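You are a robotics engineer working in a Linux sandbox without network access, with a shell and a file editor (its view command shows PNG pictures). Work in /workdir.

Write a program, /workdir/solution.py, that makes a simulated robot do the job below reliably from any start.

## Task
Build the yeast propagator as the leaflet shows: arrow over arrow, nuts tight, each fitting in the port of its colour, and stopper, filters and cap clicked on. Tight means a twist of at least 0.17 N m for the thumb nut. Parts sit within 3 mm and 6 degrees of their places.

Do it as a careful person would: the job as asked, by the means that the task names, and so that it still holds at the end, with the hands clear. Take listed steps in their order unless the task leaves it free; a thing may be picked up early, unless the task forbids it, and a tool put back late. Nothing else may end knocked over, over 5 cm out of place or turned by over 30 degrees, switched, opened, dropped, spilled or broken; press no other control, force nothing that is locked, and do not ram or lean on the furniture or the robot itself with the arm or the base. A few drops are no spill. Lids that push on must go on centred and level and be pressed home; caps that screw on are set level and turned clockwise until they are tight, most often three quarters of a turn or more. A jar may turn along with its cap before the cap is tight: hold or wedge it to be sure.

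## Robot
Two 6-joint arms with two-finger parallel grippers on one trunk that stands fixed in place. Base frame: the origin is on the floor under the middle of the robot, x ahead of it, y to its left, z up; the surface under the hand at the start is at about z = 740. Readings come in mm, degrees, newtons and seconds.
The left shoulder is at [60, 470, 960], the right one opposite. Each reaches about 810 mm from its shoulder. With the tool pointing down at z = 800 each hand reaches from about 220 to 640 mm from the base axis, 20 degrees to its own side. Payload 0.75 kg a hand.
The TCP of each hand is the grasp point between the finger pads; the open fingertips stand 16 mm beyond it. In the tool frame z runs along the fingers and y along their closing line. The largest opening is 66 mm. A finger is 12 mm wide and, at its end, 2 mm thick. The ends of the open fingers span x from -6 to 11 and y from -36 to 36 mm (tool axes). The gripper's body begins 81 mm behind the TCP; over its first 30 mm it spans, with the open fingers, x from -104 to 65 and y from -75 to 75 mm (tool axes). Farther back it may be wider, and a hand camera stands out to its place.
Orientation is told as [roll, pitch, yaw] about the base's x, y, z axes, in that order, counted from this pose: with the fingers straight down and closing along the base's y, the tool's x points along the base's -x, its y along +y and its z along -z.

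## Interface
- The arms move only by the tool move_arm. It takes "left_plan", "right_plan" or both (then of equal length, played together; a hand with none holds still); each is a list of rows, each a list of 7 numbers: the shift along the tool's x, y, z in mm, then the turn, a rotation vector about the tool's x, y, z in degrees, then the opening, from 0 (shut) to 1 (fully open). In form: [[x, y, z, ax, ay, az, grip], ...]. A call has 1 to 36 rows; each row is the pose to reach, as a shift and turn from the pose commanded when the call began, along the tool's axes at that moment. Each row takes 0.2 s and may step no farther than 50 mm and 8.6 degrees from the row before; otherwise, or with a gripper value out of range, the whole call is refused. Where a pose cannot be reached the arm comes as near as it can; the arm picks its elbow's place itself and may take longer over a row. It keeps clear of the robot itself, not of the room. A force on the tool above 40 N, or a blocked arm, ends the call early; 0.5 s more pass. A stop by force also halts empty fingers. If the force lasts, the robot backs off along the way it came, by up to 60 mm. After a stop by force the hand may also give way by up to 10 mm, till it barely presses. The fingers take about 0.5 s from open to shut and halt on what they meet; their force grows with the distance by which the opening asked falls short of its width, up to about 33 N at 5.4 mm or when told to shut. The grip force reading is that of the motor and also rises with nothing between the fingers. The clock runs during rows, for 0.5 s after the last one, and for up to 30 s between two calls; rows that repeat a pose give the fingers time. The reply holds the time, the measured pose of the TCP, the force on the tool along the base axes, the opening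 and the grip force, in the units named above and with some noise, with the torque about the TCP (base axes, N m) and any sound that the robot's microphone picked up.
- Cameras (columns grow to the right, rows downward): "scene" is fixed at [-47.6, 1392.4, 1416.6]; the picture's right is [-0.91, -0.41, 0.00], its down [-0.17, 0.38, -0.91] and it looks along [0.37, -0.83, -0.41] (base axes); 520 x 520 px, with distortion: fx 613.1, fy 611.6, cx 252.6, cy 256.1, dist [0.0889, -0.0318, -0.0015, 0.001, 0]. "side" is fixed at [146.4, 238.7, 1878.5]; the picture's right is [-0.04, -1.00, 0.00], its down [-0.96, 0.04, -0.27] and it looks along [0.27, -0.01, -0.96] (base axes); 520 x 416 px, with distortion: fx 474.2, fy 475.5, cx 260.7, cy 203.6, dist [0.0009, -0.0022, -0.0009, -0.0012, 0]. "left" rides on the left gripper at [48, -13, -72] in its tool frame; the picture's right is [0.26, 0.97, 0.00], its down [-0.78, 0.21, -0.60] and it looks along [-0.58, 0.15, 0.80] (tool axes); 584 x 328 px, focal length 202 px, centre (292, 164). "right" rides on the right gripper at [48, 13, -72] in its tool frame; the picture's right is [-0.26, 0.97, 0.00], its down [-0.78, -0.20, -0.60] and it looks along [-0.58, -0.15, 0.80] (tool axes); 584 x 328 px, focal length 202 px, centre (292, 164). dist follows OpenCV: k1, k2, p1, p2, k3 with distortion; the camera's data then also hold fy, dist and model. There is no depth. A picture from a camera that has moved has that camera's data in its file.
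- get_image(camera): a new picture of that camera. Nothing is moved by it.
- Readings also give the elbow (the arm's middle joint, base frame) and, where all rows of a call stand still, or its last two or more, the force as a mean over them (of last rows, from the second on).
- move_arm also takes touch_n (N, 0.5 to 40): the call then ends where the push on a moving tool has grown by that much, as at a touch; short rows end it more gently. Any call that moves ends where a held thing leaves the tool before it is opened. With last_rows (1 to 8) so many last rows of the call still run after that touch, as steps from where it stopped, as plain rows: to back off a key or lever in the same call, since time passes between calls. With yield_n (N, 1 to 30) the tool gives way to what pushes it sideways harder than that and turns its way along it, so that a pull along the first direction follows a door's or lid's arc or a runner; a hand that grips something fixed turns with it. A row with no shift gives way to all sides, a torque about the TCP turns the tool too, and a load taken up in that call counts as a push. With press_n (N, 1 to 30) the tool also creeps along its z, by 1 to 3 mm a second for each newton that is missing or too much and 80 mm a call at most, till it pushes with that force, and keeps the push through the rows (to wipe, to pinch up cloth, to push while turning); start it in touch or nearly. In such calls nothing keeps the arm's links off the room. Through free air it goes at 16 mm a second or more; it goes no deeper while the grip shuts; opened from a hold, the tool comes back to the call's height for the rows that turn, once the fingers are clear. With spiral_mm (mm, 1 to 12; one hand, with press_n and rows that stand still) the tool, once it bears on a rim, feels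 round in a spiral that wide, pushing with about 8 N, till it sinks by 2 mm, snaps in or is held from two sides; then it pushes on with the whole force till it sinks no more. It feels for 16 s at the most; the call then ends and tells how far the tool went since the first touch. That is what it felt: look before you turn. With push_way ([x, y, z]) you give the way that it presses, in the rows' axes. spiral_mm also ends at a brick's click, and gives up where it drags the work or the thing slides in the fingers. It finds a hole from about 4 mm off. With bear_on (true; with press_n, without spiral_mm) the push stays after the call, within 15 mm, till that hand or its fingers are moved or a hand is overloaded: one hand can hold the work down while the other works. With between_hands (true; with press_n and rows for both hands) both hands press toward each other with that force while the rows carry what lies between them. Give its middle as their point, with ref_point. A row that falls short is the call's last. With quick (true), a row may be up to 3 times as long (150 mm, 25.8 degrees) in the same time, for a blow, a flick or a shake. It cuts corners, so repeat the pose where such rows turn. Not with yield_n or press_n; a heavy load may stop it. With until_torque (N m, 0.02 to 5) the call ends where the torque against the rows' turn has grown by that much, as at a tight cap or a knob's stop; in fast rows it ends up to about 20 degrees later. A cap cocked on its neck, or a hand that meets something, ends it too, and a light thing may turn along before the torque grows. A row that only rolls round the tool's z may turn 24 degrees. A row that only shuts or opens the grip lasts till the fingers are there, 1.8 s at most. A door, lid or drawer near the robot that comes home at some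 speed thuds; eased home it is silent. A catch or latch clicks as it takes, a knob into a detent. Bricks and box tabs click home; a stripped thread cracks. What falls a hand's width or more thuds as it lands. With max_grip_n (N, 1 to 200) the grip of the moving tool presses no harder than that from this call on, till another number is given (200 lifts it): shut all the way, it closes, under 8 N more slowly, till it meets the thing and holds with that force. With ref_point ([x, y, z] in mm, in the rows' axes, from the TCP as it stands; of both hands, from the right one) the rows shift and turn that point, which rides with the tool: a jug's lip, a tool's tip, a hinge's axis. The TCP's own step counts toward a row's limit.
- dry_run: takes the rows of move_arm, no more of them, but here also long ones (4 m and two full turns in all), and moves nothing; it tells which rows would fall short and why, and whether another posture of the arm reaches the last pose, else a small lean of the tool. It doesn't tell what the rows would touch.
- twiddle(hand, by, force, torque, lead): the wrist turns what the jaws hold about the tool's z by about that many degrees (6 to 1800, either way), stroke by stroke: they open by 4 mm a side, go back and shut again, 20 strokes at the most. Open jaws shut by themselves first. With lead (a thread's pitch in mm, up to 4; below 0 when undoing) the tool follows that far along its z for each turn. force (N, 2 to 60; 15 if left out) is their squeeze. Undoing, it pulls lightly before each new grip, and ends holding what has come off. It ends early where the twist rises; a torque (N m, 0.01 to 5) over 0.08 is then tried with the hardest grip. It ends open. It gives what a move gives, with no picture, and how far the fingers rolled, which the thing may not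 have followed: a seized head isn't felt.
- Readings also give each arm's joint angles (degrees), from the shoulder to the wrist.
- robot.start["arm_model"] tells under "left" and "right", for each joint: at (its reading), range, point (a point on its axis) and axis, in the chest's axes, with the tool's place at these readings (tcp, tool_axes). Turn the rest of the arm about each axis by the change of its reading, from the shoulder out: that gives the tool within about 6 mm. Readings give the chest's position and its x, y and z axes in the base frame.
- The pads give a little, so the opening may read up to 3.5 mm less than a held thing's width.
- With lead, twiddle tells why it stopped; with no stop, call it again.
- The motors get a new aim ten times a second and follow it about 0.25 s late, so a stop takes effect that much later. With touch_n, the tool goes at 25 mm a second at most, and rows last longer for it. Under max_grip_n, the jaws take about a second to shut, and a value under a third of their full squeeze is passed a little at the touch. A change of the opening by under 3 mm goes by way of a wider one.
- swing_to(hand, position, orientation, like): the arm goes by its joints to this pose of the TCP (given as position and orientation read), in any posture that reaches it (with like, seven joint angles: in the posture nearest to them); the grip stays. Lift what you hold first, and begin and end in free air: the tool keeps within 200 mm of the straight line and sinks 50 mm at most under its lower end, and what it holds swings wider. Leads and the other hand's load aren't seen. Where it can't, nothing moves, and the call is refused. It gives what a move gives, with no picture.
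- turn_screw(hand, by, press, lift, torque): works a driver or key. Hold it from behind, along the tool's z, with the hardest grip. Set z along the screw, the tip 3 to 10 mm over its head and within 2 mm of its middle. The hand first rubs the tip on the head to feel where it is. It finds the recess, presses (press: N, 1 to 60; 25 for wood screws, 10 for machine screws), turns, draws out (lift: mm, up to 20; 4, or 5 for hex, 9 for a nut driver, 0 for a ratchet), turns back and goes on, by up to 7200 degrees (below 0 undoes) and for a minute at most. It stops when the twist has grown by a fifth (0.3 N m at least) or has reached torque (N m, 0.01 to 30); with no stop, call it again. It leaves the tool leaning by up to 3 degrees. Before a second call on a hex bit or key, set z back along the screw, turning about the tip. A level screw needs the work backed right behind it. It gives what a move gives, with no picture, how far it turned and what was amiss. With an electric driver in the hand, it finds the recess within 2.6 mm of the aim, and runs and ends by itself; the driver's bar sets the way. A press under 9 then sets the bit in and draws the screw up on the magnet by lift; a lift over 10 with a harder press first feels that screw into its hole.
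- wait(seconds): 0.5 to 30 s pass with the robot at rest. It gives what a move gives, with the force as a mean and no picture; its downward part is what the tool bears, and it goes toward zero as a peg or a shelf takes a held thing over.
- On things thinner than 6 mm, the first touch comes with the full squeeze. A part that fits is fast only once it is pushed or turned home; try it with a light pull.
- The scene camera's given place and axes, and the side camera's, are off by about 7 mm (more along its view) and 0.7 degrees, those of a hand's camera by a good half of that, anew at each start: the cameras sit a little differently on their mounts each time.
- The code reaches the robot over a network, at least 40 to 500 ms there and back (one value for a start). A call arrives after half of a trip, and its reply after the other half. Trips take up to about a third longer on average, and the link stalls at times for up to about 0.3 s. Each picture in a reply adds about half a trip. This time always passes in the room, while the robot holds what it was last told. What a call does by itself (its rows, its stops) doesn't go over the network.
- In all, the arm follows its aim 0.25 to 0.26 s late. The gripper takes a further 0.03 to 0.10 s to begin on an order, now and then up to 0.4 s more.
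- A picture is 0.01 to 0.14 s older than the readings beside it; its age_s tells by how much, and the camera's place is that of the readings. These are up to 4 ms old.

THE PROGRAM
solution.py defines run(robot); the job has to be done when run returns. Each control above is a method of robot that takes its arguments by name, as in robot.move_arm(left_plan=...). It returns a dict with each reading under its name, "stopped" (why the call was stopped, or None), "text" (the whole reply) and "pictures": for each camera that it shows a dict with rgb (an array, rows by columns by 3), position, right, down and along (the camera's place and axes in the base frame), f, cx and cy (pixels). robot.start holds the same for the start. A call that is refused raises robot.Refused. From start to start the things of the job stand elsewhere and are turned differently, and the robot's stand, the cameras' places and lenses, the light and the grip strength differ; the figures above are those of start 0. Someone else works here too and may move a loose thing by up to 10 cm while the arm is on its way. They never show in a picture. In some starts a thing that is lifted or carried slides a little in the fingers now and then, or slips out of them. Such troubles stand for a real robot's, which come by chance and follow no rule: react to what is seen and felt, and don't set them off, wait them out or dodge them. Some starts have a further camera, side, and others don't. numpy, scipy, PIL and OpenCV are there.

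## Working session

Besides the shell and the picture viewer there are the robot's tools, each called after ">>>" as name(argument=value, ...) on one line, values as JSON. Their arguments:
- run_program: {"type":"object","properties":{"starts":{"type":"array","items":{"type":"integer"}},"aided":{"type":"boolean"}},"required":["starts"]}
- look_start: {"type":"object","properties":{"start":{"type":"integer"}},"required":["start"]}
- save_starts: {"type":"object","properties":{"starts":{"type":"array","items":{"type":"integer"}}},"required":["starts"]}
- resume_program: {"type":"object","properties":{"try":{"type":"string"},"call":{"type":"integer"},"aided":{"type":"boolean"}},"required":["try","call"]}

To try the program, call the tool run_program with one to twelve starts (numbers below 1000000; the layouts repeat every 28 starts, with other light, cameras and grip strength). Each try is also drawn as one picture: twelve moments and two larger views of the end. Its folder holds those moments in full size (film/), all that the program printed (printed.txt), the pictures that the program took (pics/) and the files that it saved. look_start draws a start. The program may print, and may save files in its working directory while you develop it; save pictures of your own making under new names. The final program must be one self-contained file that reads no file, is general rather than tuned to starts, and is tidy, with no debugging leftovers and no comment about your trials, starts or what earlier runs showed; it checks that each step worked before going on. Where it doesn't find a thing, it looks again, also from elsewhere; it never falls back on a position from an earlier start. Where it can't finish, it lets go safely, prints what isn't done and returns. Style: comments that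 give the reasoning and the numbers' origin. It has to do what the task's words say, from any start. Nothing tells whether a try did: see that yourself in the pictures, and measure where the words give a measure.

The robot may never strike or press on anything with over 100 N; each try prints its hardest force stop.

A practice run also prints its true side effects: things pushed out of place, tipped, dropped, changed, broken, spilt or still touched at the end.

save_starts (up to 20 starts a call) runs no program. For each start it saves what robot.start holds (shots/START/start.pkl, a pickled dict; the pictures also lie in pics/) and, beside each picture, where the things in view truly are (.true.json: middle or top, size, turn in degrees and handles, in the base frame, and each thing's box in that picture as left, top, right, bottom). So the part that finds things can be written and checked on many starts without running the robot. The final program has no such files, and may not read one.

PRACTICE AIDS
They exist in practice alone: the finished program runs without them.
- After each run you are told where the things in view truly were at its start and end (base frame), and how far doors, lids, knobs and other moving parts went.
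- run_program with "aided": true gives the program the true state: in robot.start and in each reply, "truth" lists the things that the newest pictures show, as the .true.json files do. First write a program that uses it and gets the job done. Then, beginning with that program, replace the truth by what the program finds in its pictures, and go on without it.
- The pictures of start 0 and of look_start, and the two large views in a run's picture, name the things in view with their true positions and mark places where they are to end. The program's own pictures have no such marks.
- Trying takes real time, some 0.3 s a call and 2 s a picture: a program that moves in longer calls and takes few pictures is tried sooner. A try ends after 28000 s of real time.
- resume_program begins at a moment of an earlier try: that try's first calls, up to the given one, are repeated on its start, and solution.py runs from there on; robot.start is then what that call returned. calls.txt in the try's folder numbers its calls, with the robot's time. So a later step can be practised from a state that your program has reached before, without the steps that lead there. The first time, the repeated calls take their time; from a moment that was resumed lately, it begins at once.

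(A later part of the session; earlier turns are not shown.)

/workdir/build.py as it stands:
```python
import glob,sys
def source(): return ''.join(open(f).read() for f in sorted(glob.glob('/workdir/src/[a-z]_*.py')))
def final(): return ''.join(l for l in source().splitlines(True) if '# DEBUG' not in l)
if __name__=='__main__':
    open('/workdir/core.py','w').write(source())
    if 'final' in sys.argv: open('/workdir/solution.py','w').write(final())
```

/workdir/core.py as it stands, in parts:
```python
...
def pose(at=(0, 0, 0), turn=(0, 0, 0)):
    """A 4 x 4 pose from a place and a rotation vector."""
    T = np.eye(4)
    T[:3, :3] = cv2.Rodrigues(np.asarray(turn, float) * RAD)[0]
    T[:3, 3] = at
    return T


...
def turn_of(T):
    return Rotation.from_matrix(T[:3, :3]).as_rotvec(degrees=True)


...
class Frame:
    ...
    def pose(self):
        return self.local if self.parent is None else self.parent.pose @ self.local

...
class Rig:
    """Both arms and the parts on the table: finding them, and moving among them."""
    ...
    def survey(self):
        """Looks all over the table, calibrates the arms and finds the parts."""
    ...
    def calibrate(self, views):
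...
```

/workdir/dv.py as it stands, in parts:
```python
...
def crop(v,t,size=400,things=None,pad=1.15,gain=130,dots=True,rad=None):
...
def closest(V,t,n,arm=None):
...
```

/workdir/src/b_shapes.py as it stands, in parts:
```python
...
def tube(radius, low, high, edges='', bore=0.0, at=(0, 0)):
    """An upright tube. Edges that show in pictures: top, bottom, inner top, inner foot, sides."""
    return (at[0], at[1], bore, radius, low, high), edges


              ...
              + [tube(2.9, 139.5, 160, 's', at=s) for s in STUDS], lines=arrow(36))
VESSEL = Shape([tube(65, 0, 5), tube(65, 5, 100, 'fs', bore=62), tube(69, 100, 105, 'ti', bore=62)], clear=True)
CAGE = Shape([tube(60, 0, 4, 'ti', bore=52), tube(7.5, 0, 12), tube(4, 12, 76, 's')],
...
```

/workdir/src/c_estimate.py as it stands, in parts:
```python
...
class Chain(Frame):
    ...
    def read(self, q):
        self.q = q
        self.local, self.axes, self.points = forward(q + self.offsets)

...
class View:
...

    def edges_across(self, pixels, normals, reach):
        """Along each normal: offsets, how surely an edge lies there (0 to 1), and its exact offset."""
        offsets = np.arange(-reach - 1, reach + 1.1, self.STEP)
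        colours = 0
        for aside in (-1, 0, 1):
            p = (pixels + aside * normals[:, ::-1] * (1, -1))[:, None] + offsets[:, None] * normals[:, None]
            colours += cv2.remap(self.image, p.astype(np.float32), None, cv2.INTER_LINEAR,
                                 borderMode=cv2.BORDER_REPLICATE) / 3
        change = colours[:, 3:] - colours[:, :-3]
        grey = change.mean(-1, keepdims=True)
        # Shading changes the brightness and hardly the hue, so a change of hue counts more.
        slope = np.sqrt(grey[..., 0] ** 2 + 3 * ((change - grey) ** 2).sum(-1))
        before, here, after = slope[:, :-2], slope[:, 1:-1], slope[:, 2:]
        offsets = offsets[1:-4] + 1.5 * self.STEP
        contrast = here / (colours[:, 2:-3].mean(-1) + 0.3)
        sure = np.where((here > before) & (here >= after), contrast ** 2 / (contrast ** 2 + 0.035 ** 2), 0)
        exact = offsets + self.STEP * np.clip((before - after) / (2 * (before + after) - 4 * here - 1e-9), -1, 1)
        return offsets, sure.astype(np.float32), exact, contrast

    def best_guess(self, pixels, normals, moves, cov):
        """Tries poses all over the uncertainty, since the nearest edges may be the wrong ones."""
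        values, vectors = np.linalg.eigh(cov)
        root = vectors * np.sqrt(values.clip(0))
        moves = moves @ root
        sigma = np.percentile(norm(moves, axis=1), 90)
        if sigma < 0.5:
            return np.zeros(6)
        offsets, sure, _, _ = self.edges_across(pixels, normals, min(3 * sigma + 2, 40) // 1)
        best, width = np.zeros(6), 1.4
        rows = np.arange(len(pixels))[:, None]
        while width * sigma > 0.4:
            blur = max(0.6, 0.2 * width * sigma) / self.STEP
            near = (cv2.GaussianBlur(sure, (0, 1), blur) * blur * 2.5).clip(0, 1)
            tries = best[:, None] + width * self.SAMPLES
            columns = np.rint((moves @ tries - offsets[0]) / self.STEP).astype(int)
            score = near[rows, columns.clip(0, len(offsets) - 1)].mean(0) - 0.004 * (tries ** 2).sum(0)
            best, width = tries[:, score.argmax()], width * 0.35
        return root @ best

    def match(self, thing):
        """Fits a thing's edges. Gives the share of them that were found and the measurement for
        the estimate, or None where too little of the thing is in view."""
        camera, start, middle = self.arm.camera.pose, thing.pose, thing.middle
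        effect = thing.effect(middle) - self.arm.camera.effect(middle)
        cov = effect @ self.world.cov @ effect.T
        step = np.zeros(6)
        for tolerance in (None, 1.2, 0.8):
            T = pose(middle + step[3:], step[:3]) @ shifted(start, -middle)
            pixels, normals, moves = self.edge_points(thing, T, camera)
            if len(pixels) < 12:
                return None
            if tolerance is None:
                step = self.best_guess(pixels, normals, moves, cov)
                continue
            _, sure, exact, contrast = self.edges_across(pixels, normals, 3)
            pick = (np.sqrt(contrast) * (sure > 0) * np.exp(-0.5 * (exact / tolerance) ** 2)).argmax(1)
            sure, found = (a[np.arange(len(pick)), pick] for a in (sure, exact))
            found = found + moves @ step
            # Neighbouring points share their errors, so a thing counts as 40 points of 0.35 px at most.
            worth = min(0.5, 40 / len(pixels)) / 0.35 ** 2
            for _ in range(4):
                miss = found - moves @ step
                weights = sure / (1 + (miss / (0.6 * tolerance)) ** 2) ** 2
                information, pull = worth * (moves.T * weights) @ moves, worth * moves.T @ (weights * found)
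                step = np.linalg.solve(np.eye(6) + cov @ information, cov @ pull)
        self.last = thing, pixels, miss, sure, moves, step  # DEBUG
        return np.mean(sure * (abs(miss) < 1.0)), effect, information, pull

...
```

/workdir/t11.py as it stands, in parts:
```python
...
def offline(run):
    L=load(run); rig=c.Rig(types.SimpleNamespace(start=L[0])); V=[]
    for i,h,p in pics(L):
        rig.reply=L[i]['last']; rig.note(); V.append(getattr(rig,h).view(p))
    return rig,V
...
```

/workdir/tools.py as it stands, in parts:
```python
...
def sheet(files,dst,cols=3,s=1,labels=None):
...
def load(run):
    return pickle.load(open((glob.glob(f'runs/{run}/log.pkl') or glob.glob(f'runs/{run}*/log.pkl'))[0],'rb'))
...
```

```bash
cd /workdir; python build.py; time OMP_NUM_THREADS=1 python t11.py 0 1 2 3 7 8 10 12 22 23 24 26
```

```text
0 t11 missing [] mean[6.37 2.27] worst (np.float64(1.6), 'impeller 2') yaw 0.1 -0.1 -0.4 3.6 -0.4
   left dq[ 0.65  0.23 -0.65 -1.93 -0.62 -4.6 ] base[-0.28  4.58  0.07][-0.24  0.09  0.  ] cam[ 1.73  1.37 -2.7 ][ 0.44 -0.07  0.36]
   right dq[-1.93  0.3  -0.72  6.91 -1.12  1.71] base[ 1.58 -5.74  3.26][ 0.2   0.12 -0.01] cam[-3.22  0.72  4.57][ 0.09 -0.44  0.05]
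   head :1.11,.88 stand:.95,.90/.95,.87 gaske:.80,.97 rack:.81,.78/.64,.40 baffl:.95,.92 vesse:.25,.65/.19,.65 nut 1:.88,.95/.89,.89 nut 2:.89,.89/.91,.82 nut 3:.91,.83 exhau:.75,.87 cap:.90,.81 stopp:.87,.88 air f:.69,.81 impel:.80,.82/.78,.79 impel:.78,.82/.66,.33
   [('exhaust filter', np.float32(0.53), np.float32(0.86)), ('stopper', np.float32(0.59), np.float32(0.9)), ('cap', np.float32(0.49), np.float32(0.64)), ('exhaust filter', np.float32(0.49), np.float32(0.8)), ('stopper', np.float32(0.31), np.float32(0.87)), ('cap', np.float32(0.53), np.float32(0.78))]
1 t11 missing [] mean[ 5.23 -4.27] worst (np.float64(3.7), 'gasket') yaw -0.8 -0.0 -0.2 -1.1 -0.4
   left dq[ 0.73 -0.15 -0.01 -3.38 -2.18 -3.2 ] base[-0.25  2.03  0.64][-0.38  0.1   0.  ] cam[ 1.73  1.94 -0.14][-0.41  0.15 -0.35]
   right dq[-0.29  0.14 -0.31 -0.18 -0.54  0.33] base[-1.87 -2.63 -0.04][-0.08 -0.12 -0.  ] cam[-2.96 -4.86  8.91][ 0.31 -0.12  0.41]
   head :.97,.89 stand:.90,.85/.90,.85 gaske:.69,.96 rack:.79,.84/.62,.79 baffl:1.06,.92 vesse:.21,.51/.15,.51 nut 1:.88,.97/.85,.96 nut 2:.85,.97/.91,.92 nut 3:.91,.92 exhau:.75,.93 cap:.86,.90 stopp:.91,.94 air f:.82,.79 impel:.96,.93/.94,.91 impel:.94,.90/.80,.29
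   []
2 t11 missing [] mean[-0.46  0.41] worst (np.float64(1.6), 'head plate') yaw -0.0 -0.1 0.0 -1.5 5.0
   left dq[-0.68 -0.15  0.01  2.33  0.01  0.92] base[-1.53 -1.2   0.02][ 0.17  0.02 -0.  ] cam[-1.51 -2.15  3.65][0.56 0.01 0.05]
   right dq[ 0.68  0.43 -0.64 -2.36  0.45 -2.13] base[-2.31  1.26  2.5 ][-0.03  0.01  0.  ] cam[-0.03 -2.66  1.68][-0.27 -0.2   0.12]
   head :1.21,.87 stand:.93,.90/.93,.85 gaske:.90,.96 rack:.70,.74/.59,.73 baffl:1.02,.94 vesse:.28,.57/.21,.58 nut 1:.85,.94/.90,.86 nut 2:.93,.85/.90,.86 nut 3:.90,.85 exhau:.75,.90 cap:.88,.78 stopp:.82,.91 air f:.79,.77 impel:.89,.77/.94,.70 impel:.94,.71/.75,.37
   [('stand', np.float32(0.6), np.float32(0.86)), ('impeller 2', np.float32(0.58), np.float32(0.71))]
3 t11 missing [] mean[ 2.69 -1.86] worst (np.float64(1.7), 'impeller 1') yaw -0.2 0.5 -0.2 -0.3 3.6
   left dq[ 1.05 -0.07  0.37 -2.89 -0.65 -1.53] base[0.98 0.66 1.1 ][-0.2  -0.22  0.  ] cam[-2.68  1.   -2.03][0.   0.28 0.28]
   right dq[ 0.45  0.18 -0.43 -0.75 -1.03  1.05] base[-1.77 -4.18  1.63][-0.01  0.07  0.  ] cam[ 2.19 -0.77 -3.64][ 0.12  0.29 -0.57]
   head :1.12,.83 stand:.75,.86/.75,.86 gaske:.82,.94 rack:.77,.79/.54,.83 baffl:.96,.93 vesse:.18,.48/.15,.47 nut 1:.89,.93/.93,.87 nut 2:.93,.87/.93,.85 nut 3:.93,.86 exhau:.71,.89 cap:.91,.80 stopp:.88,.86 air f:.73,.70 impel:.91,.84/1.00,.79 impel:1.00,.78/.72,.22
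   []
7 t10 missing ['vessel'] mean[ 1.4  -2.58] worst (np.float64(6.3), 'gasket') yaw -0.5 -0.4 -0.6 -2.1 2.0
   left dq[-0.47  0.13  0.41 -0.29 -3.27  2.31] base[-2.9   2.18  2.52][ 0.01 -0.22 -0.  ] cam[-0.74  0.79  6.22][-0.16 -0.11  0.18]
   right dq[-0.39  0.04 -0.38 -0.17  1.19  2.21] base[-0.26 -0.07  2.02][ 0.11  0.23 -0.  ] cam[-1.86 -1.32 -2.79][ 0.16 -0.02  0.27]
   head :1.20,.83 stand:.79,.87/.79,.87 gaske:.87,.88 rack:.80,.67/.52,.70 baffl:1.01,.85 vesse:.17,.42/.12,.42 nut 1:.92,.86/.94,.81 nut 2:.94,.82/.91,.83 nut 3:.91,.83 exhau:.73,.90 cap:.92,.74 stopp:.86,.89 air f:.78,.70 impel:.84,.77/.83,.67 impel:.83,.67/.78,.24
   []
8 t11 missing [] mean[3.29 1.51] worst (np.float64(7.8), 'gasket') yaw 1.0 0.9 0.8 0.4 0.9
   left dq[ 1.32 -0.35  0.34 -2.03  2.29 -0.08] base[ 6.21 -0.44  1.31][-0.36  0.21  0.01] cam[ 1.18  3.03 -2.42][ 0.15 -0.53 -0.71]
   right dq[ 1.54  0.54 -0.49 -2.18 -2.42 -1.89] base[-1.5  -4.46  1.43][-0.15 -0.24  0.01] cam[-3.8  -3.74  3.69][ 0.03 -0.1  -0.12]
   head :1.09,.89 stand:.69,.93/.69,.92 gaske:.87,.96 rack:.75,.44/.58,.40 baffl:.97,.93 vesse:.24,.56/.17,.56 nut 1:.92,.91/.91,.91 nut 2:.91,.93/.91,.92 nut 3:.91,.91 exhau:.75,.95 cap:.89,.89 stopp:.85,.94 air f:.70,.84 impel:.92,.96/.86,.95 impel:.86,.95/.68,.36
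   []
10 t10 missing [] mean[-2.03  5.72] worst (np.float64(3.1), 'gasket') yaw 0.4 0.6 -0.1 0.1 0.5
   left dq[ 0.36 -0.02  0.18 -0.08  0.08 -5.83] base[-3.72  3.65  1.  ][-0.04 -0.12  0.  ] cam[-1.71 -1.17  5.81][-0.15  0.22  0.3 ]
   right dq[-0.95  0.07 -1.05  4.12  1.48 -1.5 ] base[-0.18 -1.05 -1.61][ 0.19  0.1  -0.  ] cam[-2.89 -0.08  3.57][-0.47 -0.42  0.35]
   head :1.16,.86 stand:.91,.89/.91,.89 gaske:.86,.94 rack:.83,.80/.55,.78 baffl:1.11,.92 vesse:.24,.53/.18,.53 nut 1:.93,.94/.87,.97 nut 2:.93,.94/.88,.94 nut 3:.88,.93 exhau:.79,.91 cap:.93,.85 stopp:.73,.92/.55,.41 air f:.85,.90 impel:.95,.94/.94,.94 impel:.94,.94/.92,.29
   []
12 t11 missing [] mean[ 3.48 -1.51] worst (np.float64(2.7), 'gasket') yaw -0.6 0.1 0.0 0.3 0.4
   left dq[-0.85  0.01  0.02  2.1  -1.58  1.93] base[-0.35 -0.54  2.87][ 0.11  0.12 -0.  ] cam[ 1.46 -2.95 -1.34][-0.07 -0.05  0.04]
   right dq[ 0.19  0.42 -0.11 -1.46 -0.51  1.95] base[-1.63  0.11  2.77][-0.21 -0.26  0.  ] cam[-0.77 -0.72  3.17][-0.09 -0.23  0.06]
   head :1.18,.86 stand:.82,.87/.82,.86 gaske:.83,.95 rack:.82,.81/.56,.80 baffl:1.15,.90 vesse:.22,.49/.15,.45 nut 1:.94,.92/.91,.93 nut 2:.94,.93/.94,.92 nut 3:.94,.92 exhau:.69,.91 cap:.94,.84 stopp:.87,.90 air f:.70,.72 impel:.90,.90/.86,.88 impel:.86,.88/.71,.39
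   []
22 t11 missing [] mean[ 4.63 -0.24] worst (np.float64(5.7), 'gasket') yaw -0.3 -0.2 -0.4 2.1 -0.5
   left dq[-1.55  0.22 -0.67  3.44 -0.92 -3.31] base[-0.15  0.92  0.01][-0.02  0.06 -0.01] cam[  1.53  -1.24 -10.19][ 0.01  0.49 -0.05]
   right dq[-1.28  0.01  0.09  2.33  0.67 -0.29] base[ 1.15 -0.66  3.88][ 0.09  0.09 -0.01] cam[ 2.84  0.03 -1.75][-0.25 -0.14  0.02]
   head :1.10,.82 stand:.77,.82/.77,.82 gaske:.76,.93 rack:.77,.80/.60,.76 baffl:1.01,.92 vesse:.19,.47/.14,.46 nut 1:.89,.93/.92,.89 nut 2:.88,.91/.92,.88 nut 3:.92,.88 exhau:.69,.91 cap:.93,.87 stopp:.77,.90/.48,.44 air f:.81,.79 impel:1.02,.81/.98,.81 impel:.98,.81/.90,.14
   []
23 t10 missing ['vessel'] mean[-0.24 -0.08] worst (np.float64(1.1), 'head plate') yaw -0.0 -0.3 -0.5 -1.5 -0.2
   left dq[ 0.8  -0.04  0.19 -2.23 -0.51  3.73] base[-1.83  2.02  2.32][-0.22  0.01  0.  ] cam[-1.87  1.69  7.74][-0.03  0.47 -0.29]
   right dq[ 0.95  0.51 -0.37 -2.51 -0.13  1.06] base[-1.18 -0.05  1.8 ][-0.16 -0.22  0.  ] cam[-0.44  1.34  0.24][0.21 0.05 0.14]
   head :1.21,.82 stand:.78,.85/.78,.85 gaske:.84,.92 rack:.83,.78/.60,.44 baffl:1.15,.87 vesse:.18,.42/.15,.42 nut 1:.90,.94/.93,.90 nut 2:.91,.92/.93,.89 nut 3:.93,.89 exhau:.62,.92 cap:.92,.81 stopp:.90,.87 air f:.82,.66 impel:1.04,.89/.88,.90 impel:.88,.89/.78,.31
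   [('impeller 1', np.float32(0.6), np.float32(0.91))]
24 t10 missing [] mean[-2.9  -0.76] worst (np.float64(4.9), 'gasket') yaw -0.7 -0.2 -0.9 -1.0 -2.3
   left dq[-0.93  0.01  0.05  1.67 -0.97  1.5 ] base[-2.87  1.85 -1.04][-0.11 -0.17 -0.  ] cam[-1.96  1.67  0.35][ 0.04  0.18 -0.3 ]
   right dq[-0.51 -0.1   0.6   0.65  1.02 -3.32] base[-0.52 -0.42  4.09][-0.16 -0.1  -0.  ] cam[-1.6   1.23 -1.3 ][-0.11 -0.34  0.11]
   head :1.22,.83 stand:.79,.86/.79,.86 gaske:.89,.91 rack:.79,.76 baffl:1.10,.82 vesse:.25,.45/.19,.47 nut 1:.94,.91/.89,.87 nut 2:.89,.87/.89,.86 nut 3:.89,.86 exhau:.61,.89 cap:.89,.83 stopp:.89,.87 air f:.76,.71 impel:1.02,.77/.91,.68 impel:.91,.76/.74,.47
   [('nut 3', np.float32(0.55), np.float32(0.76))]
26 t10 missing [] mean[0.21 2.96] worst (np.float64(5.3), 'vessel') yaw 0.2 0.4 -0.1 0.4 0.3
   left dq[ 0.12 -0.24  0.29  0.36 -0.75 -0.05] base[-3.26  1.49 -0.25][ 0.05 -0.1   0.  ] cam[-5.59  5.    5.34][ 0.1   0.3  -0.34]
   right dq[ 0.48  0.24 -0.13 -0.36 -1.25  0.64] base[-2.61  0.57  1.98][-0.2  -0.24  0.  ] cam[-0.7  -3.49 -4.03][ 0.11  0.25 -0.25]
   head :1.18,.89 stand:.96,.89/.96,.89 gaske:.87,.96 rack:.79,.78/.56,.79 baffl:1.04,.90 vesse:.24,.52/.15,.56 nut 1:.87,.95/.91,.89 nut 2:.91,.90/.91,.86 nut 3:.91,.87 exhau:.78,.94 cap:.90,.84 stopp:.84,.88 air f:.77,.79 impel:.85,.91/.79,.92 impel:.79,.93/.71,.39
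   [('vessel', np.float32(0.33), np.float32(0.77))]
real	1m5.579s
user	2m3.356s
sys	0m4.122s
```

```bash
cd /workdir; cat > t12.py <<'E'
from t11 import *
ims=[]
c.MATCH=0.36
for s in (7,23,26):
    rig,V=offline(f'008_start{s}'); rig.calibrate(V); V=dict(enumerate(V)); t=rig.parts['vessel']
    ks=closest(V,t,2)
    for k in ks: ims+= [crop(V[k],t,380,dots=False),crop(V[k],t,380)]
sheet(ims,'v/a.png',4)
E
OMP_NUM_THREADS=1 python t12.py
```

```text
(no output)
```

View /workdir/v/a.png

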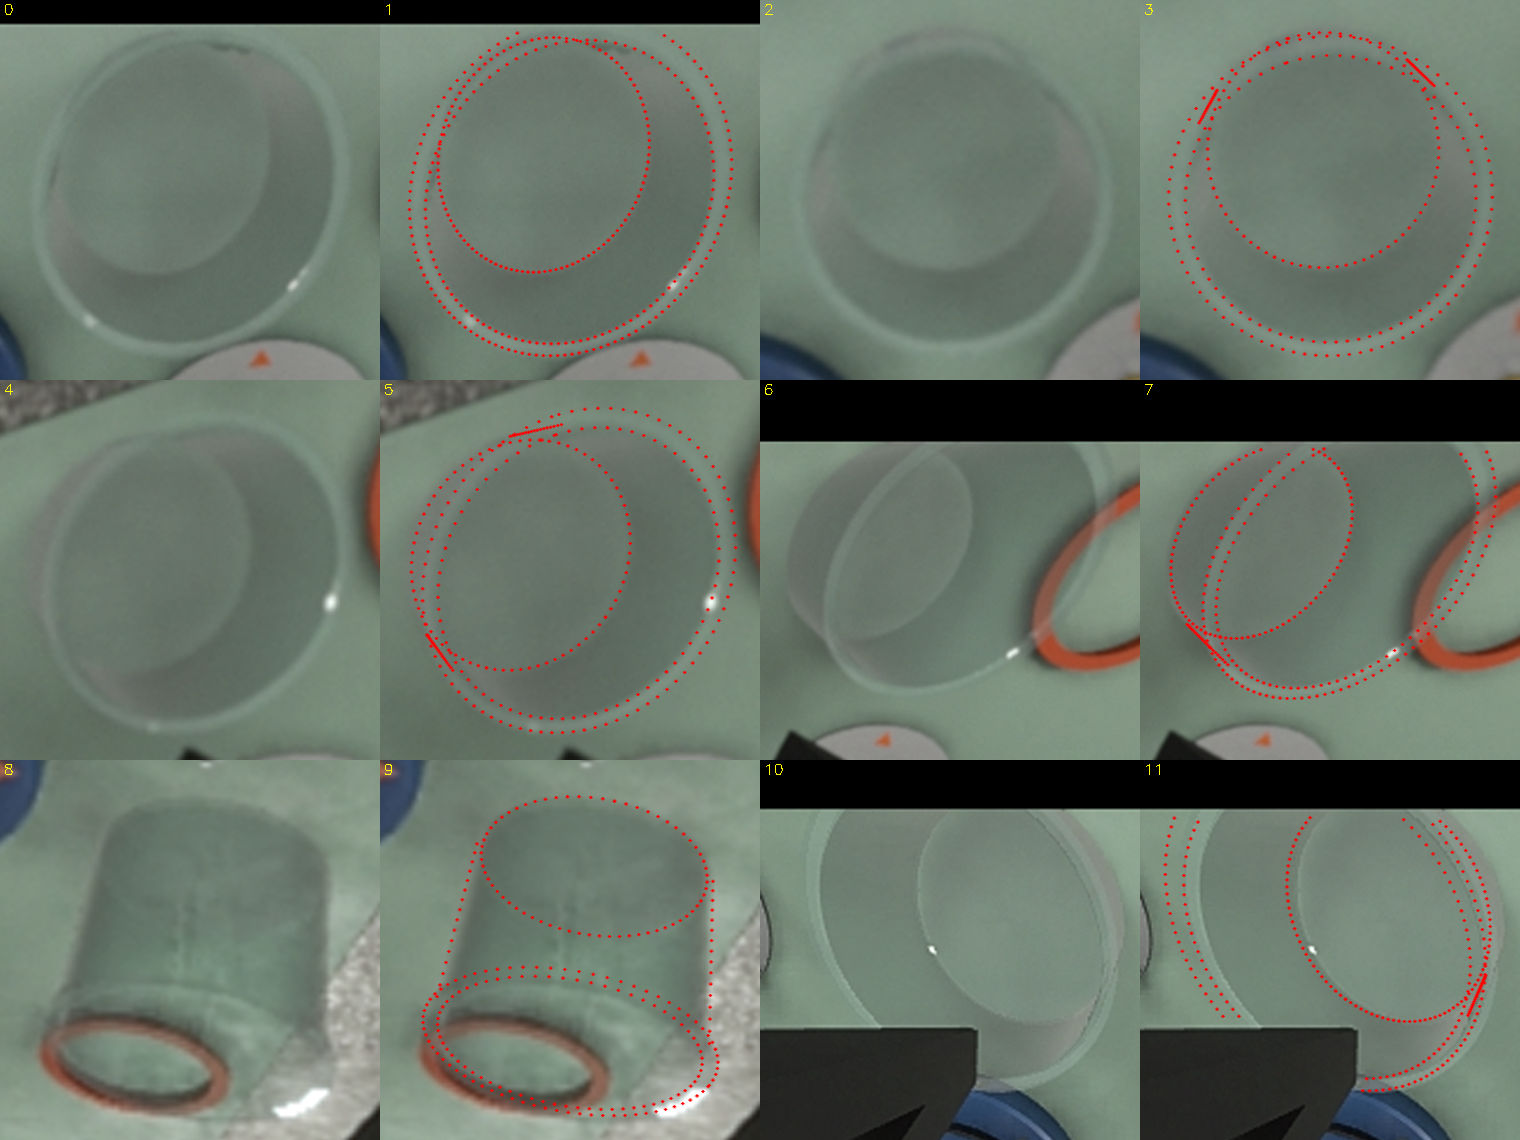

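```bash
cd /workdir; python - <<'E'
import re
p='src/b_shapes.py'; s=open(p).read()
s=s.replace("tube(69, 100, 105, 'ti', bore=62)], clear=True)","tube(69, 100, 105, 'i', bore=62)], clear=True)")
open(p,'w').write(s)
p='src/c_estimate.py'; s=open(p).read()
s=s.replace("def edges_across(self, pixels, normals, reach):","def edges_across(self, pixels, normals, reach, faint):")
s=s.replace("(contrast ** 2 + 0.035 ** 2), 0)","(contrast ** 2 + faint ** 2), 0)")
s=s.replace("def best_guess(self, pixels, normals, moves, cov):","def best_guess(self, pixels, normals, moves, cov, faint):")
s=s.replace("min(3 * sigma + 2, 40) // 1)","min(3 * sigma + 2, 40) // 1, faint)")
s=s.replace("step = self.best_guess(pixels, normals, moves, cov)","step = self.best_guess(pixels, normals, moves, cov, faint)")
s=s.replace("self.edges_across(pixels, normals, 3)","self.edges_across(pixels, normals, 3, faint)")
s=s.replace("""        step = np.zeros(6)
        for tolerance""","""        step = np.zeros(6)
        faint = 0.02 if thing.shape.clear else 0.035    # the contrast of an edge that counts half
        for tolerance""")
open(p,'w').write(s)
E
python build.py; OMP_NUM_THREADS=1 python t11.py 0 1 2 3 7 8 10 12 22 23 24 26 | grep -E "missing|vesse" | sed -E 's/.*(vesse:[^ ]*).*/   \1/'
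```

```text
0 t11 missing [] mean[6.36 2.3 ] worst (np.float64(1.7), 'impeller 2') yaw 0.1 -0.1 -0.4 6.7 0.3
   vesse:.25,.77/.19,.77
1 t11 missing [] mean[ 5.25 -4.3 ] worst (np.float64(3.9), 'gasket') yaw -0.9 -0.1 -0.2 -0.7 -0.2
   vesse:.21,.64/.15,.65
2 t11 missing [] mean[-0.42  0.36] worst (np.float64(1.7), 'head plate') yaw -0.0 -0.1 0.0 -1.4 5.1
   vesse:.28,.71/.21,.73
3 t11 missing [] mean[ 2.63 -2.18] worst (np.float64(4.3), 'vessel') yaw -0.2 0.5 -0.3 -0.3 0.7
   vesse:.18,.67/.15,.64
   [('vessel', np.float32(0.39), np.float32(0.62))]
7 t10 missing [] mean[ 1.78 -2.45] worst (np.float64(6.0), 'gasket') yaw -0.6 -0.4 -0.7 -2.1 0.7
   vesse:.17,.57/.12,.56
8 t11 missing [] mean[3.22 1.28] worst (np.float64(7.8), 'gasket') yaw 1.0 0.8 0.8 0.4 0.9
   vesse:.24,.70/.18,.70
   [('vessel', np.float32(0.49), np.float32(0.64))]
10 t10 missing [] mean[-2.01  5.71] worst (np.float64(3.2), 'gasket') yaw 0.4 0.5 -0.2 0.1 0.5
   vesse:.24,.67/.17,.67
12 t11 missing [] mean[ 3.59 -1.23] worst (np.float64(4.9), 'stand') yaw 0.6 0.1 0.1 0.1 0.6
   vesse:.22,.61/.16,.59
22 t10 missing [] mean[ 4.49 -0.22] worst (np.float64(5.5), 'gasket') yaw -0.2 -0.2 -0.4 -0.1 -0.4
   vesse:.19,.63/.14,.63
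23 t11 missing [] mean[-0.3  -0.36] worst (np.float64(1.4), 'head plate') yaw -0.0 -0.3 -0.5 -0.2 -4.7
   vesse:.18,.57/.15,.58
24 t10 missing [] mean[-3.   -0.79] worst (np.float64(5.0), 'gasket') yaw -0.7 -0.1 -0.9 -1.1 2.4
   vesse:.25,.60/.19,.63
26 t10 missing [] mean[0.07 2.63] worst (np.float64(2.0), 'head plate') yaw 0.1 0.4 -0.1 0.4 0.6
   vesse:.15,.67/.24,.62
   [('vessel', np.float32(0.24), np.float32(0.74)), ('vessel', np.float32(0.38), np.float32(0.68))]
```

```bash
cd /workdir; head -12 runs/008_start0/calls.txt; tail -3 runs/008_start0/calls.txt; ls runs/008_start0/pics | head -5; tail -30 runs/008_start0/printed.txt | cut -c1-200; python - <<'E'
from tools import *
L=load('008_start0'); print(len(L)); print(L[1]['text']); print({k:v for k,v in L[2].items() if k not in('pictures','last','cmd')}); print(L[2]['pictures'][list(L[2]['pictures'])[0]].keys())
E
```

```text
1 1.5 s swing_to
2 2.8 s swing_to
3 4.2 s move_arm
4 4.4 s get_image
5 6.6 s move_arm
6 6.8 s get_image
7 9.5 s move_arm
8 9.7 s get_image
9 14.8 s move_arm
10 15.0 s get_image
11 18.2 s move_arm
12 18.5 s get_image
40 62.8 s get_image
41 65.2 s move_arm
42 65.4 s get_image
000_left.json
000_left.png
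000_right.json
000_right.png
000_scene.json
img left 14 dt 1.9
15 left go [440. 300. 990.] err [-3.5  2.8 -6.7] [0.3 0.7 0.2] dq [ 0.1  0.1  1.1 -0.1 -0.2 -0.3] F [-3.6, 4.0, -1.4] [-0.15, -0.02, -0.07] w 9.9 0.1 None dt 3.0 t 25.4
img left 16 dt 1.6
17 left go [450.  60. 990.] err [-0.7  4.2 -9.2] [0.9 0.5 0.2] dq [ 0.1  0.2  1.2  0.3 -0.3  0. ] F [-4.7, 5.2, -0.9] [-0.09, -0.15, 0.0] w 65.8 0.0 None dt 2.6 t 28.6
img left 18 dt 1.7
19 left go [330. 120. 980.] err [ -0.2  -1.  -14.7] [1.4 1.1 0.1] dq [-0.   1.9  0.  -0.  -0.  -0.1] F [4.4, -4.5, -0.2] [-0.13, -0.14, 0.01] w 65.8 0.0 None dt 2.0 t 31.3
img left 20 dt 1.2
21 left go [ 280.  350. 1120.] err [ 0.1 -2.4 -8.5] [ 0.9  1.6 -0.3] dq [-0.5  1.1  0.8  0.  -0.1 -0.2] F [0.1, -0.5, -3.2] [-0.12, -0.09, 0.01] w 65.8 0.1 None dt 2.4 t 34.4
img left 22 dt 1.8
23 right go [ 330. -150. 1020.] err [ 0.1 -2.6 -7. ] [-0.8  0.7 -0. ] dq [-0.2  0.5  0.6  0.  -0.  -0.2] F [-3.4, -3.6, -1.2] [0.11, -0.09, 0.02] w 65.9 0.0 None dt 1.3 t 36.5
img right 24 dt 0.9
25 right go [ 300. -300. 1000.] err [-0.3 -0.2 -5.9] [-1.   1.2 -0.1] dq [ 0.1  1.3 -0.1 -0.1  0.4  0.2] F [3.6, 3.5, 1.2] [-0.06, 0.08, 0.0] w 65.9 0.0 None dt 1.2 t 38.6
img right 26 dt 0.9
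27 right go [ 400. -150.  980.] err [-1.6 -5.1 -7.5] [-1.   0.8 -0.4] dq [-0.3  0.2  1.1 -0.2  0.   0.1] F [-3.7, -3.9, -1.1] [-0.17, 0.06, -0.02] w 65.9 0.0 None dt 2.8 t 42.1
img right 28 dt 2.0
29 right go [ 400. -150.  980.] err [-1.6 -2.  -6.6] [-0.8  0.8  0. ] dq [-0.1  0.5  0.6 -0.   0.1 -0.1] F [0.4, -0.1, 0.4] [-0.02, 0.04, 0.0] w 32.9 0.1 None dt 3.5 t 47.2
img right 30 dt 1.3
31 right go [ 540. -250.  990.] err [-0.9 -1.2 -4.9] [-0.5  0.7 -0.2] dq [-0.   0.4  0.2 -0.3  0.3  0.3] F [-0.1, 0.5, 2.3] [-0.08, 0.11, 0.02] w 32.9 0.1 None dt 1.8 t 50.0
img right 32 dt 0.9
33 right go [ 560.  -60. 1000.] err [ -3.8  -2.  -12.4] [-1.1  1.3  0.2] dq [ 0.1  0.3  1.1 -0.1  0.4 -0. ] F [-5.3, -3.5, -0.6] [-0.14, 0.1, -0.02] w 9.8 0.0 None dt 1.3 t 52.1
img right 34 dt 0.9
35 right go [ 440. -100.  990.] err [ -0.9   0.  -20.9] [-1.5  1.7 -0. ] dq [ 0.2  2.   0.3 -0.3 -0.1  0.1] F [3.9, 3.3, -2.0] [0.07, -0.12, -0.03] w 9.8 0.0 None dt 2.2 t 55.0
img right 36 dt 1.2
37 right go [ 440. -200.  990.] err [-2.  -2.6 -7.1] [-0.7  0.7  0. ] dq [-0.1  0.3  0.9 -0.  -0.2  0. ] F [-3.4, -4.7, -1.1] [0.03, -0.06, 0.04] w 65.6 0.1 None dt 2.9 t 59.2
img right 38 dt 1.2
39 right go [ 380.   80. 1000.] err [-0.3 -3.5 -9.5] [-0.9  0.6 -0.3] dq [-0.1  0.1  1.1 -0.2 -0.1  0.3] F [-5.2, -7.6, -1.7] [0.1, -0.1, -0.01] w 65.6 0.1 None dt 2.7 t 62.5
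img right 40 dt 1.0
41 right go [ 260. -200. 1120.] err [ 2.5  4.7 -7.3] [-0.9  0.5  0.1] dq [ 0.1  1.5 -0.3 -0.  -0.2  0. ] F [3.1, 5.1, 2.3] [0.13, -0.06, 0.03] w 65.6 0.1 None dt 1.8 t 65.2
img right 42 dt 1.3
1797927613.6162312
43
t: 1.5
left_position: [286.5, 209.2, 1124.5]
left_orientation: [0.7, 0.4, 0.0]
left_wrist_force: [0.4, -0.9, 1.2]
left_wrist_torque: [0.08, 0.13, 0.02]
left_grip_width: 65.8
left_grasp_force: 0.1
left_joint angles: [49.1, -0.9, 0.0, 78.7, -0.1, 103.0, 49.0]
left_elbow: [97.0, 425.2, 1261.5]
right_position: [302.1, -298.7, 1044.4]
right_orientation: [-0.6, 0.6, 0.1]
right_wrist_force: [3.4, 3.5, 0.5]
right_wrist_torque: [-0.01, -0.15, -0.03]
right_grip_width: 65.9
right_grasp_force: 0.0
right_joint angles: [35.4, -11.2, 0.0, 105.3, -0.1, 86.7, 35.2]
right_elbow: [58.6, -471.3, 1267.4]
chest position: [-0.1, -0.1, 959.9]
chest axes: [[1.0, 0.0, 0.0], [0.0, 1.0, 0.0], [0.0, 0.0, 1.0]]
{'stopped': None, 'text': 't: 2.8\nleft_position: [330.5, 298.9, 1043.5]\nleft_orientation: [0.9, 1.1, 0.1]\nleft_wrist_force: [4.4, -2.1, 1.7]\nleft_wrist_torque: [0.05, 0.11, 0.0]\nleft_grip_width: 65.8\nleft_grasp_force: 0.0\nleft_joint angles: [32.4, -6.4, 0.0, 100.5, -0.1, 87.3, 32.5]\nleft_elbow: [79.5, 456.5, 1265.1]\nright_position: [301.6, -298.9, 1044.1]\nright_orientation: [-0.7, 0.7, 0.2]\nright_wrist_force: [3.6, 2.1, -0.4]\nright_wrist_torque: [0.03, -0.13, -0.01]\nright_grip_width: 65.9\nright_grasp_force: 0.0\nright_joint angles: [35.4, -11.2, 0.0, 105.4, -0.1, 86.8, 35.1]\nright_elbow: [58.6, -471.3, 1267.4]\nchest position: [-0.1, -0.1, 959.9]\nchest axes: [[1.0, 0.0, 0.0], [0.0, 1.0, 0.0], [0.0, 0.0, 1.0]]', 't': 2.8, 'left_position': [330.5, 298.9, 1043.5], 'left_orientation': [0.9, 1.1, 0.1], 'left_wrist_force': [4.4, -2.1, 1.7], 'left_wrist_torque':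 [0.05, 0.11, 0.0], 'left_grip_width': 65.8, 'left_grasp_force': 0.0, 'left_joint angles': [32.4, -6.4, 0.0, 100.5, -0.1, 87.3, 32.5], 'left_elbow': [79.5, 456.5, 1265.1], 'right_position': [301.6, -298.9, 1044.1], 'right_orientation': [-0.7, 0.7, 0.2], 'right_wrist_force': [3.6, 2.1, -0.4], 'right_wrist_torque': [0.03, -0.13, -0.01], 'right_grip_width': 65.9, 'right_grasp_force': 0.0, 'right_joint angles': [35.4, -11.2, 0.0, 105.4, -0.1, 86.8, 35.1], 'right_elbow': [58.6, -471.3, 1267.4], 'chest position': [-0.1, -0.1, 959.9], 'chest axes': [[1.0, 0.0, 0.0], [0.0, 1.0, 0.0], [0.0, 0.0, 1.0]], 'name': 'swing_to', 'kw': {'hand': 'left', 'position': [330.0, 300.0, 1050.0], 'orientation': [0.0, 0.0, 0.0], 'like': [32.19573393471325, -7.579649956061527, 0.0, 100.52855949169376, -0.0, 87.05109046436777, 32.195733934713246]}}Traceback (most recent call last):
  File "<stdin>", line 2, in <module>
IndexError: list index out of range
```

```bash
cd /workdir; cat > harness.py <<'E'
"""Development wrapper: logs, snapshots and checkpoints around core."""
import os,sys,io,pickle,time,traceback,json,types
os.environ.setdefault('OMP_NUM_THREADS','1')
import numpy as np, cv2
import core as c
cv2.setNumThreads(1)
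np.set_printoptions(precision=2,suppress=True,linewidth=220)
def names():
    d={id(v):k for k,v in vars(c).items() if isinstance(v,c.Shape)}
    return d
class P(pickle.Pickler):
    N=None
    def persistent_id(s,o):
        if isinstance(o,c.Shape): return ('shape',names()[id(o)])
        if isinstance(o,Proxy): return ('robot',)
        if isinstance(o,np.ndarray) and o.ndim==3 and o.shape[0]>200 and o.shape[2]==3:
            return ('png',cv2.imencode('.png',o)[1].tobytes()) if o.dtype==np.uint8 else ('none',)
class U(pickle.Unpickler):
    robot=None
    def persistent_load(s,p):
        if p[0]=='shape': return getattr(c,p[1])
        if p[0]=='robot': return s.robot
        if p[0]=='png': return cv2.imdecode(np.frombuffer(p[1],np.uint8),cv2.IMREAD_UNCHANGED)
def dump(o,f):
    with open(f,'wb') as h: P(h).dump(o)
def load(f,robot=None):
    with open(f,'rb') as h:
        u=U(h); u.robot=robot; return u.load()
def fmt(a):
    if isinstance(a,(float,np.floating)): return f'{a:.2f}'
    if isinstance(a,(list,tuple)): return '['+' '.join(map(fmt,a))+']'
    return str(a)
class Proxy:
    def __init__(s,robot,n=0):
        s.r=robot; s.n=n; s.start=robot.start; s.Refused=robot.Refused; s.f=open('log.txt','a'); s.t=0; s.calls=[]; s.t0=time.time()
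    def log(s,*a): s.f.write(f'{s.n:4d} '+' '.join(map(fmt,a))+'\n'); s.f.flush()
    def __getattr__(s,name):
        def call(**kw):
            try: o=getattr(s.r,name)(**kw)
            except s.Refused as e:
                s.log('REFUSED',name,e); s.n+=1; raise
            s.n+=1; s.t=o.get('t',s.t)
            s.calls.append((s.n,name,kw,{k:v for k,v in o.items() if k!='pictures'}))
            extra=[l for l in o.get('text','').split('\n') if l and not l.startswith(('t:','left_','right_','chest'))] if name!='get_image' else []
            if extra: s.log('TEXT',name,' | '.join(extra)[:400])
            return o
        return call
def run(robot,main,resume=None):
    os.makedirs('snap',exist_ok=True)
    px=Proxy(robot,resume[1] if resume else 0)
    c.log=px.log
    def keep(rig,what):
        if isinstance(what,str):
            px.log('CHECKPOINT',what,'t',px.t,'real',round(time.time()-px.t0)); dump(rig,f'snap/ck{px.n:04d}.pkl')
        else: dump((rig,what),f'snap/{px.n:04d}.pkl')
    c.keep=keep
    job=load(f'/workdir/runs/{resume[0]}/snap/ck{resume[1]:04d}.pkl',px) if resume else None
    try: main(px,job)
    except Exception:
        px.log(traceback.format_exc()); print(traceback.format_exc()[-500:])
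    finally:
        px.log('END t',px.t,'real',round(time.time()-px.t0)); pickle.dump(px.calls,open('calls.pkl','wb'))
E
cat > solution.py <<'E'
import sys; sys.path.insert(0,'/workdir')
import harness, core as c
def main(robot,job):
    job=c.Rig(robot); job.survey(); c.keep(job,'survey')
    for t in job.world.things: c.log(t.name,t.pose[:3,3],c.turn_of(t.pose))
def run(robot): harness.run(robot,main)
E
python build.py
```

```text
(no output)
```

>>> run_program(starts=[0,7,8,22])

```text
start 0: the program ran to its end; ended at 79 s after 42 calls; force stops 0; side effects: none; picture: runs/011_start0/film.png
truly, at the start (base frame, mm): propagator stand middle [506.0, 259.0, 821.0], turned -90.0 degrees; culture vessel middle [353.0, 445.0, 792.0], turned -90.0 degrees; baffle cage middle [323.0, 101.0, 782.0], turned -88.0 degrees; impeller middle [338.0, -29.0, 754.0], turned -86.0 degrees; impeller middle [332.0, -107.0, 754.0], turned -102.0 degrees; vessel gasket middle [344.0, 644.0, 746.0], turned -73.0 degrees; head plate middle [559.0, 513.0, 754.0], turned -85.0 degrees; acidity probe middle [573.0, 93.0, 820.0], turned -77.0 degrees; oxygen probe middle [584.0, 48.0, 820.0], turned -77.0 degrees; temperature probe middle [594.0, 3.0, 820.0], turned -77.0 degrees; air pipe middle [604.0, -42.0, 815.0], turned -77.0 degrees; sample pipe middle [615.0, -87.0, 815.0], turned -77.0 degrees; exhaust condenser middle [625.0, -131.0, 867.0], turned -77.0 degrees; thumb nut middle [422.0, 12.0, 752.0], turned 7.0 degrees; thumb nut middle [422.0, -76.0, 752.0], turned -9.0 degrees; thumb nut middle [501.0, -220.0, 752.0], turned 8.0 degrees
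truly, at the end (base frame, mm): propagator stand middle [506.0, 259.0, 821.0], turned -90.0 degrees; culture vessel middle [353.0, 445.0, 792.0], turned -90.0 degrees; baffle cage middle [323.0, 101.0, 782.0], turned -88.0 degrees; impeller middle [338.0, -29.0, 754.0], turned -86.0 degrees; impeller middle [332.0, -107.0, 754.0], turned -102.0 degrees; vessel gasket middle [344.0, 644.0, 746.0], turned -73.0 degrees; head plate middle [559.0, 513.0, 754.0], turned -85.0 degrees; acidity probe middle [573.0, 93.0, 820.0], turned -77.0 degrees; oxygen probe middle [584.0, 48.0, 820.0], turned -77.0 degrees; temperature probe middle [594.0, 3.0, 820.0], turned -77.0 degrees; air pipe middle [604.0, -42.0, 815.0], turned -77.0 degrees; sample pipe middle [615.0, -87.0, 815.0], turned -77.0 degrees; exhaust condenser middle [625.0, -131.0, 867.0], turned -77.0 degrees; thumb nut middle [422.0, 12.0, 752.0], turned 7.0 degrees; thumb nut middle [422.0, -76.0, 752.0], turned -9.0 degrees; thumb nut middle [501.0, -220.0, 752.0], turned 8.0 degrees

start 7: the program ran to its end; ended at 75 s after 42 calls; force stops 0; side effects: none; picture: runs/011_start7/film.png
truly, at the start (base frame, mm): propagator stand middle [490.0, 150.0, 821.0], turned -90.0 degrees; culture vessel middle [341.0, 338.0, 792.0], turned -92.0 degrees; baffle cage middle [347.0, -20.0, 782.0], turned -90.0 degrees; impeller middle [309.0, -135.0, 754.0], turned -108.0 degrees; impeller middle [309.0, -224.0, 754.0], turned -72.0 degrees; vessel gasket middle [328.0, 544.0, 746.0], turned -91.0 degrees; head plate middle [547.0, 435.0, 754.0], turned -83.0 degrees; acidity probe middle [656.0, -35.0, 820.0], turned -102.0 degrees; oxygen probe middle [647.0, -80.0, 820.0],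 turned -102.0 degrees; temperature probe middle [637.0, -125.0, 820.0], turned -102.0 degrees; air pipe middle [628.0, -170.0, 815.0], turned -102.0 degrees; sample pipe middle [618.0, -215.0, 815.0], turned -102.0 degrees; exhaust condenser middle [609.0, -260.0, 867.0], turned -102.0 degrees; thumb nut middle [390.0, -146.0, 752.0], turned 1.0 degrees; thumb nut middle [368.0, -201.0, 752.0], turned 17.0 degrees; thumb nut middle [353.0, -290.0, 752.0], turned -31.0 degrees
truly, at the end (base frame, mm): propagator stand middle [490.0, 150.0, 821.0], turned -90.0 degrees; culture vessel middle [341.0, 338.0, 792.0], turned -92.0 degrees; baffle cage middle [347.0, -20.0, 782.0], turned -90.0 degrees; impeller middle [309.0, -135.0, 754.0], turned -108.0 degrees; impeller middle [309.0, -224.0, 754.0], turned -72.0 degrees; vessel gasket middle [328.0, 544.0, 746.0], turned -91.0 degrees; head plate middle [547.0, 435.0, 754.0], turned -83.0 degrees; acidity probe middle [656.0, -35.0, 820.0], turned -102.0 degrees; oxygen probe middle [647.0, -80.0, 820.0], turned -102.0 degrees; temperature probe middle [637.0, -125.0, 820.0], turned -102.0 degrees; air pipe middle [628.0, -170.0, 815.0], turned -102.0 degrees; sample pipe middle [618.0, -215.0, 815.0], turned -102.0 degrees; exhaust condenser middle [609.0, -260.0, 867.0], turned -102.0 degrees; thumb nut middle [390.0, -146.0, 752.0], turned 1.0 degrees; thumb nut middle [368.0, -201.0, 752.0], turned 17.0 degrees; thumb nut middle [353.0, -290.0, 752.0], turned -31.0 degrees

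start 8: the program ran to its end; ended at 75 s after 42 calls; force stops 0; side effects: none; picture: runs/011_start8/film.png
truly, at the start (base frame, mm): propagator stand middle [522.0, 145.0, 821.0], turned -92.0 degrees; culture vessel middle [370.0, 364.0, 792.0], turned -90.0 degrees; baffle cage middle [335.0, -11.0, 782.0], turned -93.0 degrees; impeller middle [316.0, -123.0, 754.0], turned -90.0 degrees; impeller middle [295.0, -259.0, 754.0], turned -87.0 degrees; vessel gasket middle [354.0, 573.0, 746.0], turned -105.0 degrees; head plate middle [559.0, 429.0, 754.0], turned -92.0 degrees; acidity probe middle [648.0, -17.0, 820.0], turned -93.0 degrees; oxygen probe middle [646.0, -63.0, 820.0], turned -93.0 degrees; temperature probe middle [643.0, -109.0, 820.0], turned -93.0 degrees; air pipe middle [641.0, -155.0, 815.0], turned -93.0 degrees; sample pipe middle [639.0, -201.0, 815.0], turned -93.0 degrees; exhaust condenser middle [636.0, -247.0, 867.0], turned -93.0 degrees; thumb nut middle [402.0, -111.0, 752.0], turned -4.0 degrees; thumb nut middle [401.0, -212.0, 752.0], turned -27.0 degrees; thumb nut middle [385.0, -272.0, 752.0], turned 18.0 degrees
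truly, at the end (base frame, mm): propagator stand middle [522.0, 145.0, 821.0], turned -92.0 degrees; culture vessel middle [370.0, 364.0, 792.0], turned -90.0 degrees; baffle cage middle [335.0, -11.0, 782.0], turned -93.0 degrees; impeller middle [316.0, -123.0, 754.0], turned -90.0 degrees; impeller middle [295.0, -259.0, 754.0], turned -87.0 degrees; vessel gasket middle [354.0, 573.0, 746.0], turned -105.0 degrees; head plate middle [559.0, 429.0, 754.0], turned -92.0 degrees; acidity probe middle [648.0, -17.0, 820.0], turned -93.0 degrees; oxygen probe middle [646.0, -63.0, 820.0], turned -93.0 degrees; temperature probe middle [643.0, -109.0, 820.0], turned -93.0 degrees; air pipe middle [641.0, -155.0, 815.0], turned -93.0 degrees; sample pipe middle [639.0, -201.0, 815.0], turned -93.0 degrees; exhaust condenser middle [636.0, -247.0, 867.0], turned -93.0 degrees; thumb nut middle [402.0, -111.0, 752.0], turned -4.0 degrees; thumb nut middle [401.0, -212.0, 752.0], turned -27.0 degrees; thumb nut middle [385.0, -272.0, 752.0], turned 18.0 degrees

start 22: the program ran to its end; ended at 77 s after 42 calls; force stops 0; side effects: none; picture: runs/011_start22/film.png
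truly, at the start (base frame, mm): propagator stand middle [526.0, 336.0, 821.0], turned -89.0 degrees; culture vessel middle [330.0, 521.0, 792.0], turned -96.0 degrees; baffle cage middle [332.0, 223.0, 782.0], turned -87.0 degrees; impeller middle [297.0, 48.0, 754.0], turned -117.0 degrees; impeller middle [292.0, -50.0, 754.0], turned -78.0 degrees; vessel gasket middle [336.0, 712.0, 746.0], turned -80.0 degrees; head plate middle [542.0, 643.0, 754.0], turned -95.0 degrees; acidity probe middle [619.0, 158.0, 820.0], turned -101.0 degrees; oxygen probe middle [611.0, 113.0, 820.0], turned -101.0 degrees; temperature probe middle [602.0, 67.0, 820.0], turned -101.0 degrees; air pipe middle [594.0, 22.0, 815.0], turned -101.0 degrees; sample pipe middle [585.0, -23.0, 815.0], turned -101.0 degrees; exhaust condenser middle [577.0, -68.0, 867.0], turned -101.0 degrees; thumb nut middle [379.0, 64.0, 752.0], turned 10.0 degrees; thumb nut middle [307.0, 116.0, 752.0], turned 18.0 degrees; thumb nut middle [377.0, -76.0, 752.0], turned 14.0 degrees
truly, at the end (base frame, mm): propagator stand middle [526.0, 336.0, 821.0], turned -89.0 degrees; culture vessel middle [330.0, 521.0, 792.0], turned -96.0 degrees; baffle cage middle [332.0, 223.0, 782.0], turned -87.0 degrees; impeller middle [297.0, 48.0, 754.0], turned -117.0 degrees; impeller middle [292.0, -50.0, 754.0], turned -78.0 degrees; vessel gasket middle [336.0, 712.0, 746.0], turned -80.0 degrees; head plate middle [542.0, 643.0, 754.0], turned -95.0 degrees; acidity probe middle [619.0, 158.0, 820.0], turned -101.0 degrees; oxygen probe middle [611.0, 113.0, 820.0], turned -101.0 degrees; temperature probe middle [602.0, 67.0, 820.0], turned -101.0 degrees; air pipe middle [594.0, 22.0, 815.0], turned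 -101.0 degrees; sample pipe middle [585.0, -23.0, 815.0], turned -101.0 degrees; exhaust condenser middle [577.0, -68.0, 867.0], turned -101.0 degrees; thumb nut middle [379.0, 64.0, 752.0], turned 10.0 degrees; thumb nut middle [307.0, 116.0, 752.0], turned 18.0 degrees; thumb nut middle [377.0, -76.0, 752.0], turned 14.0 degrees
```

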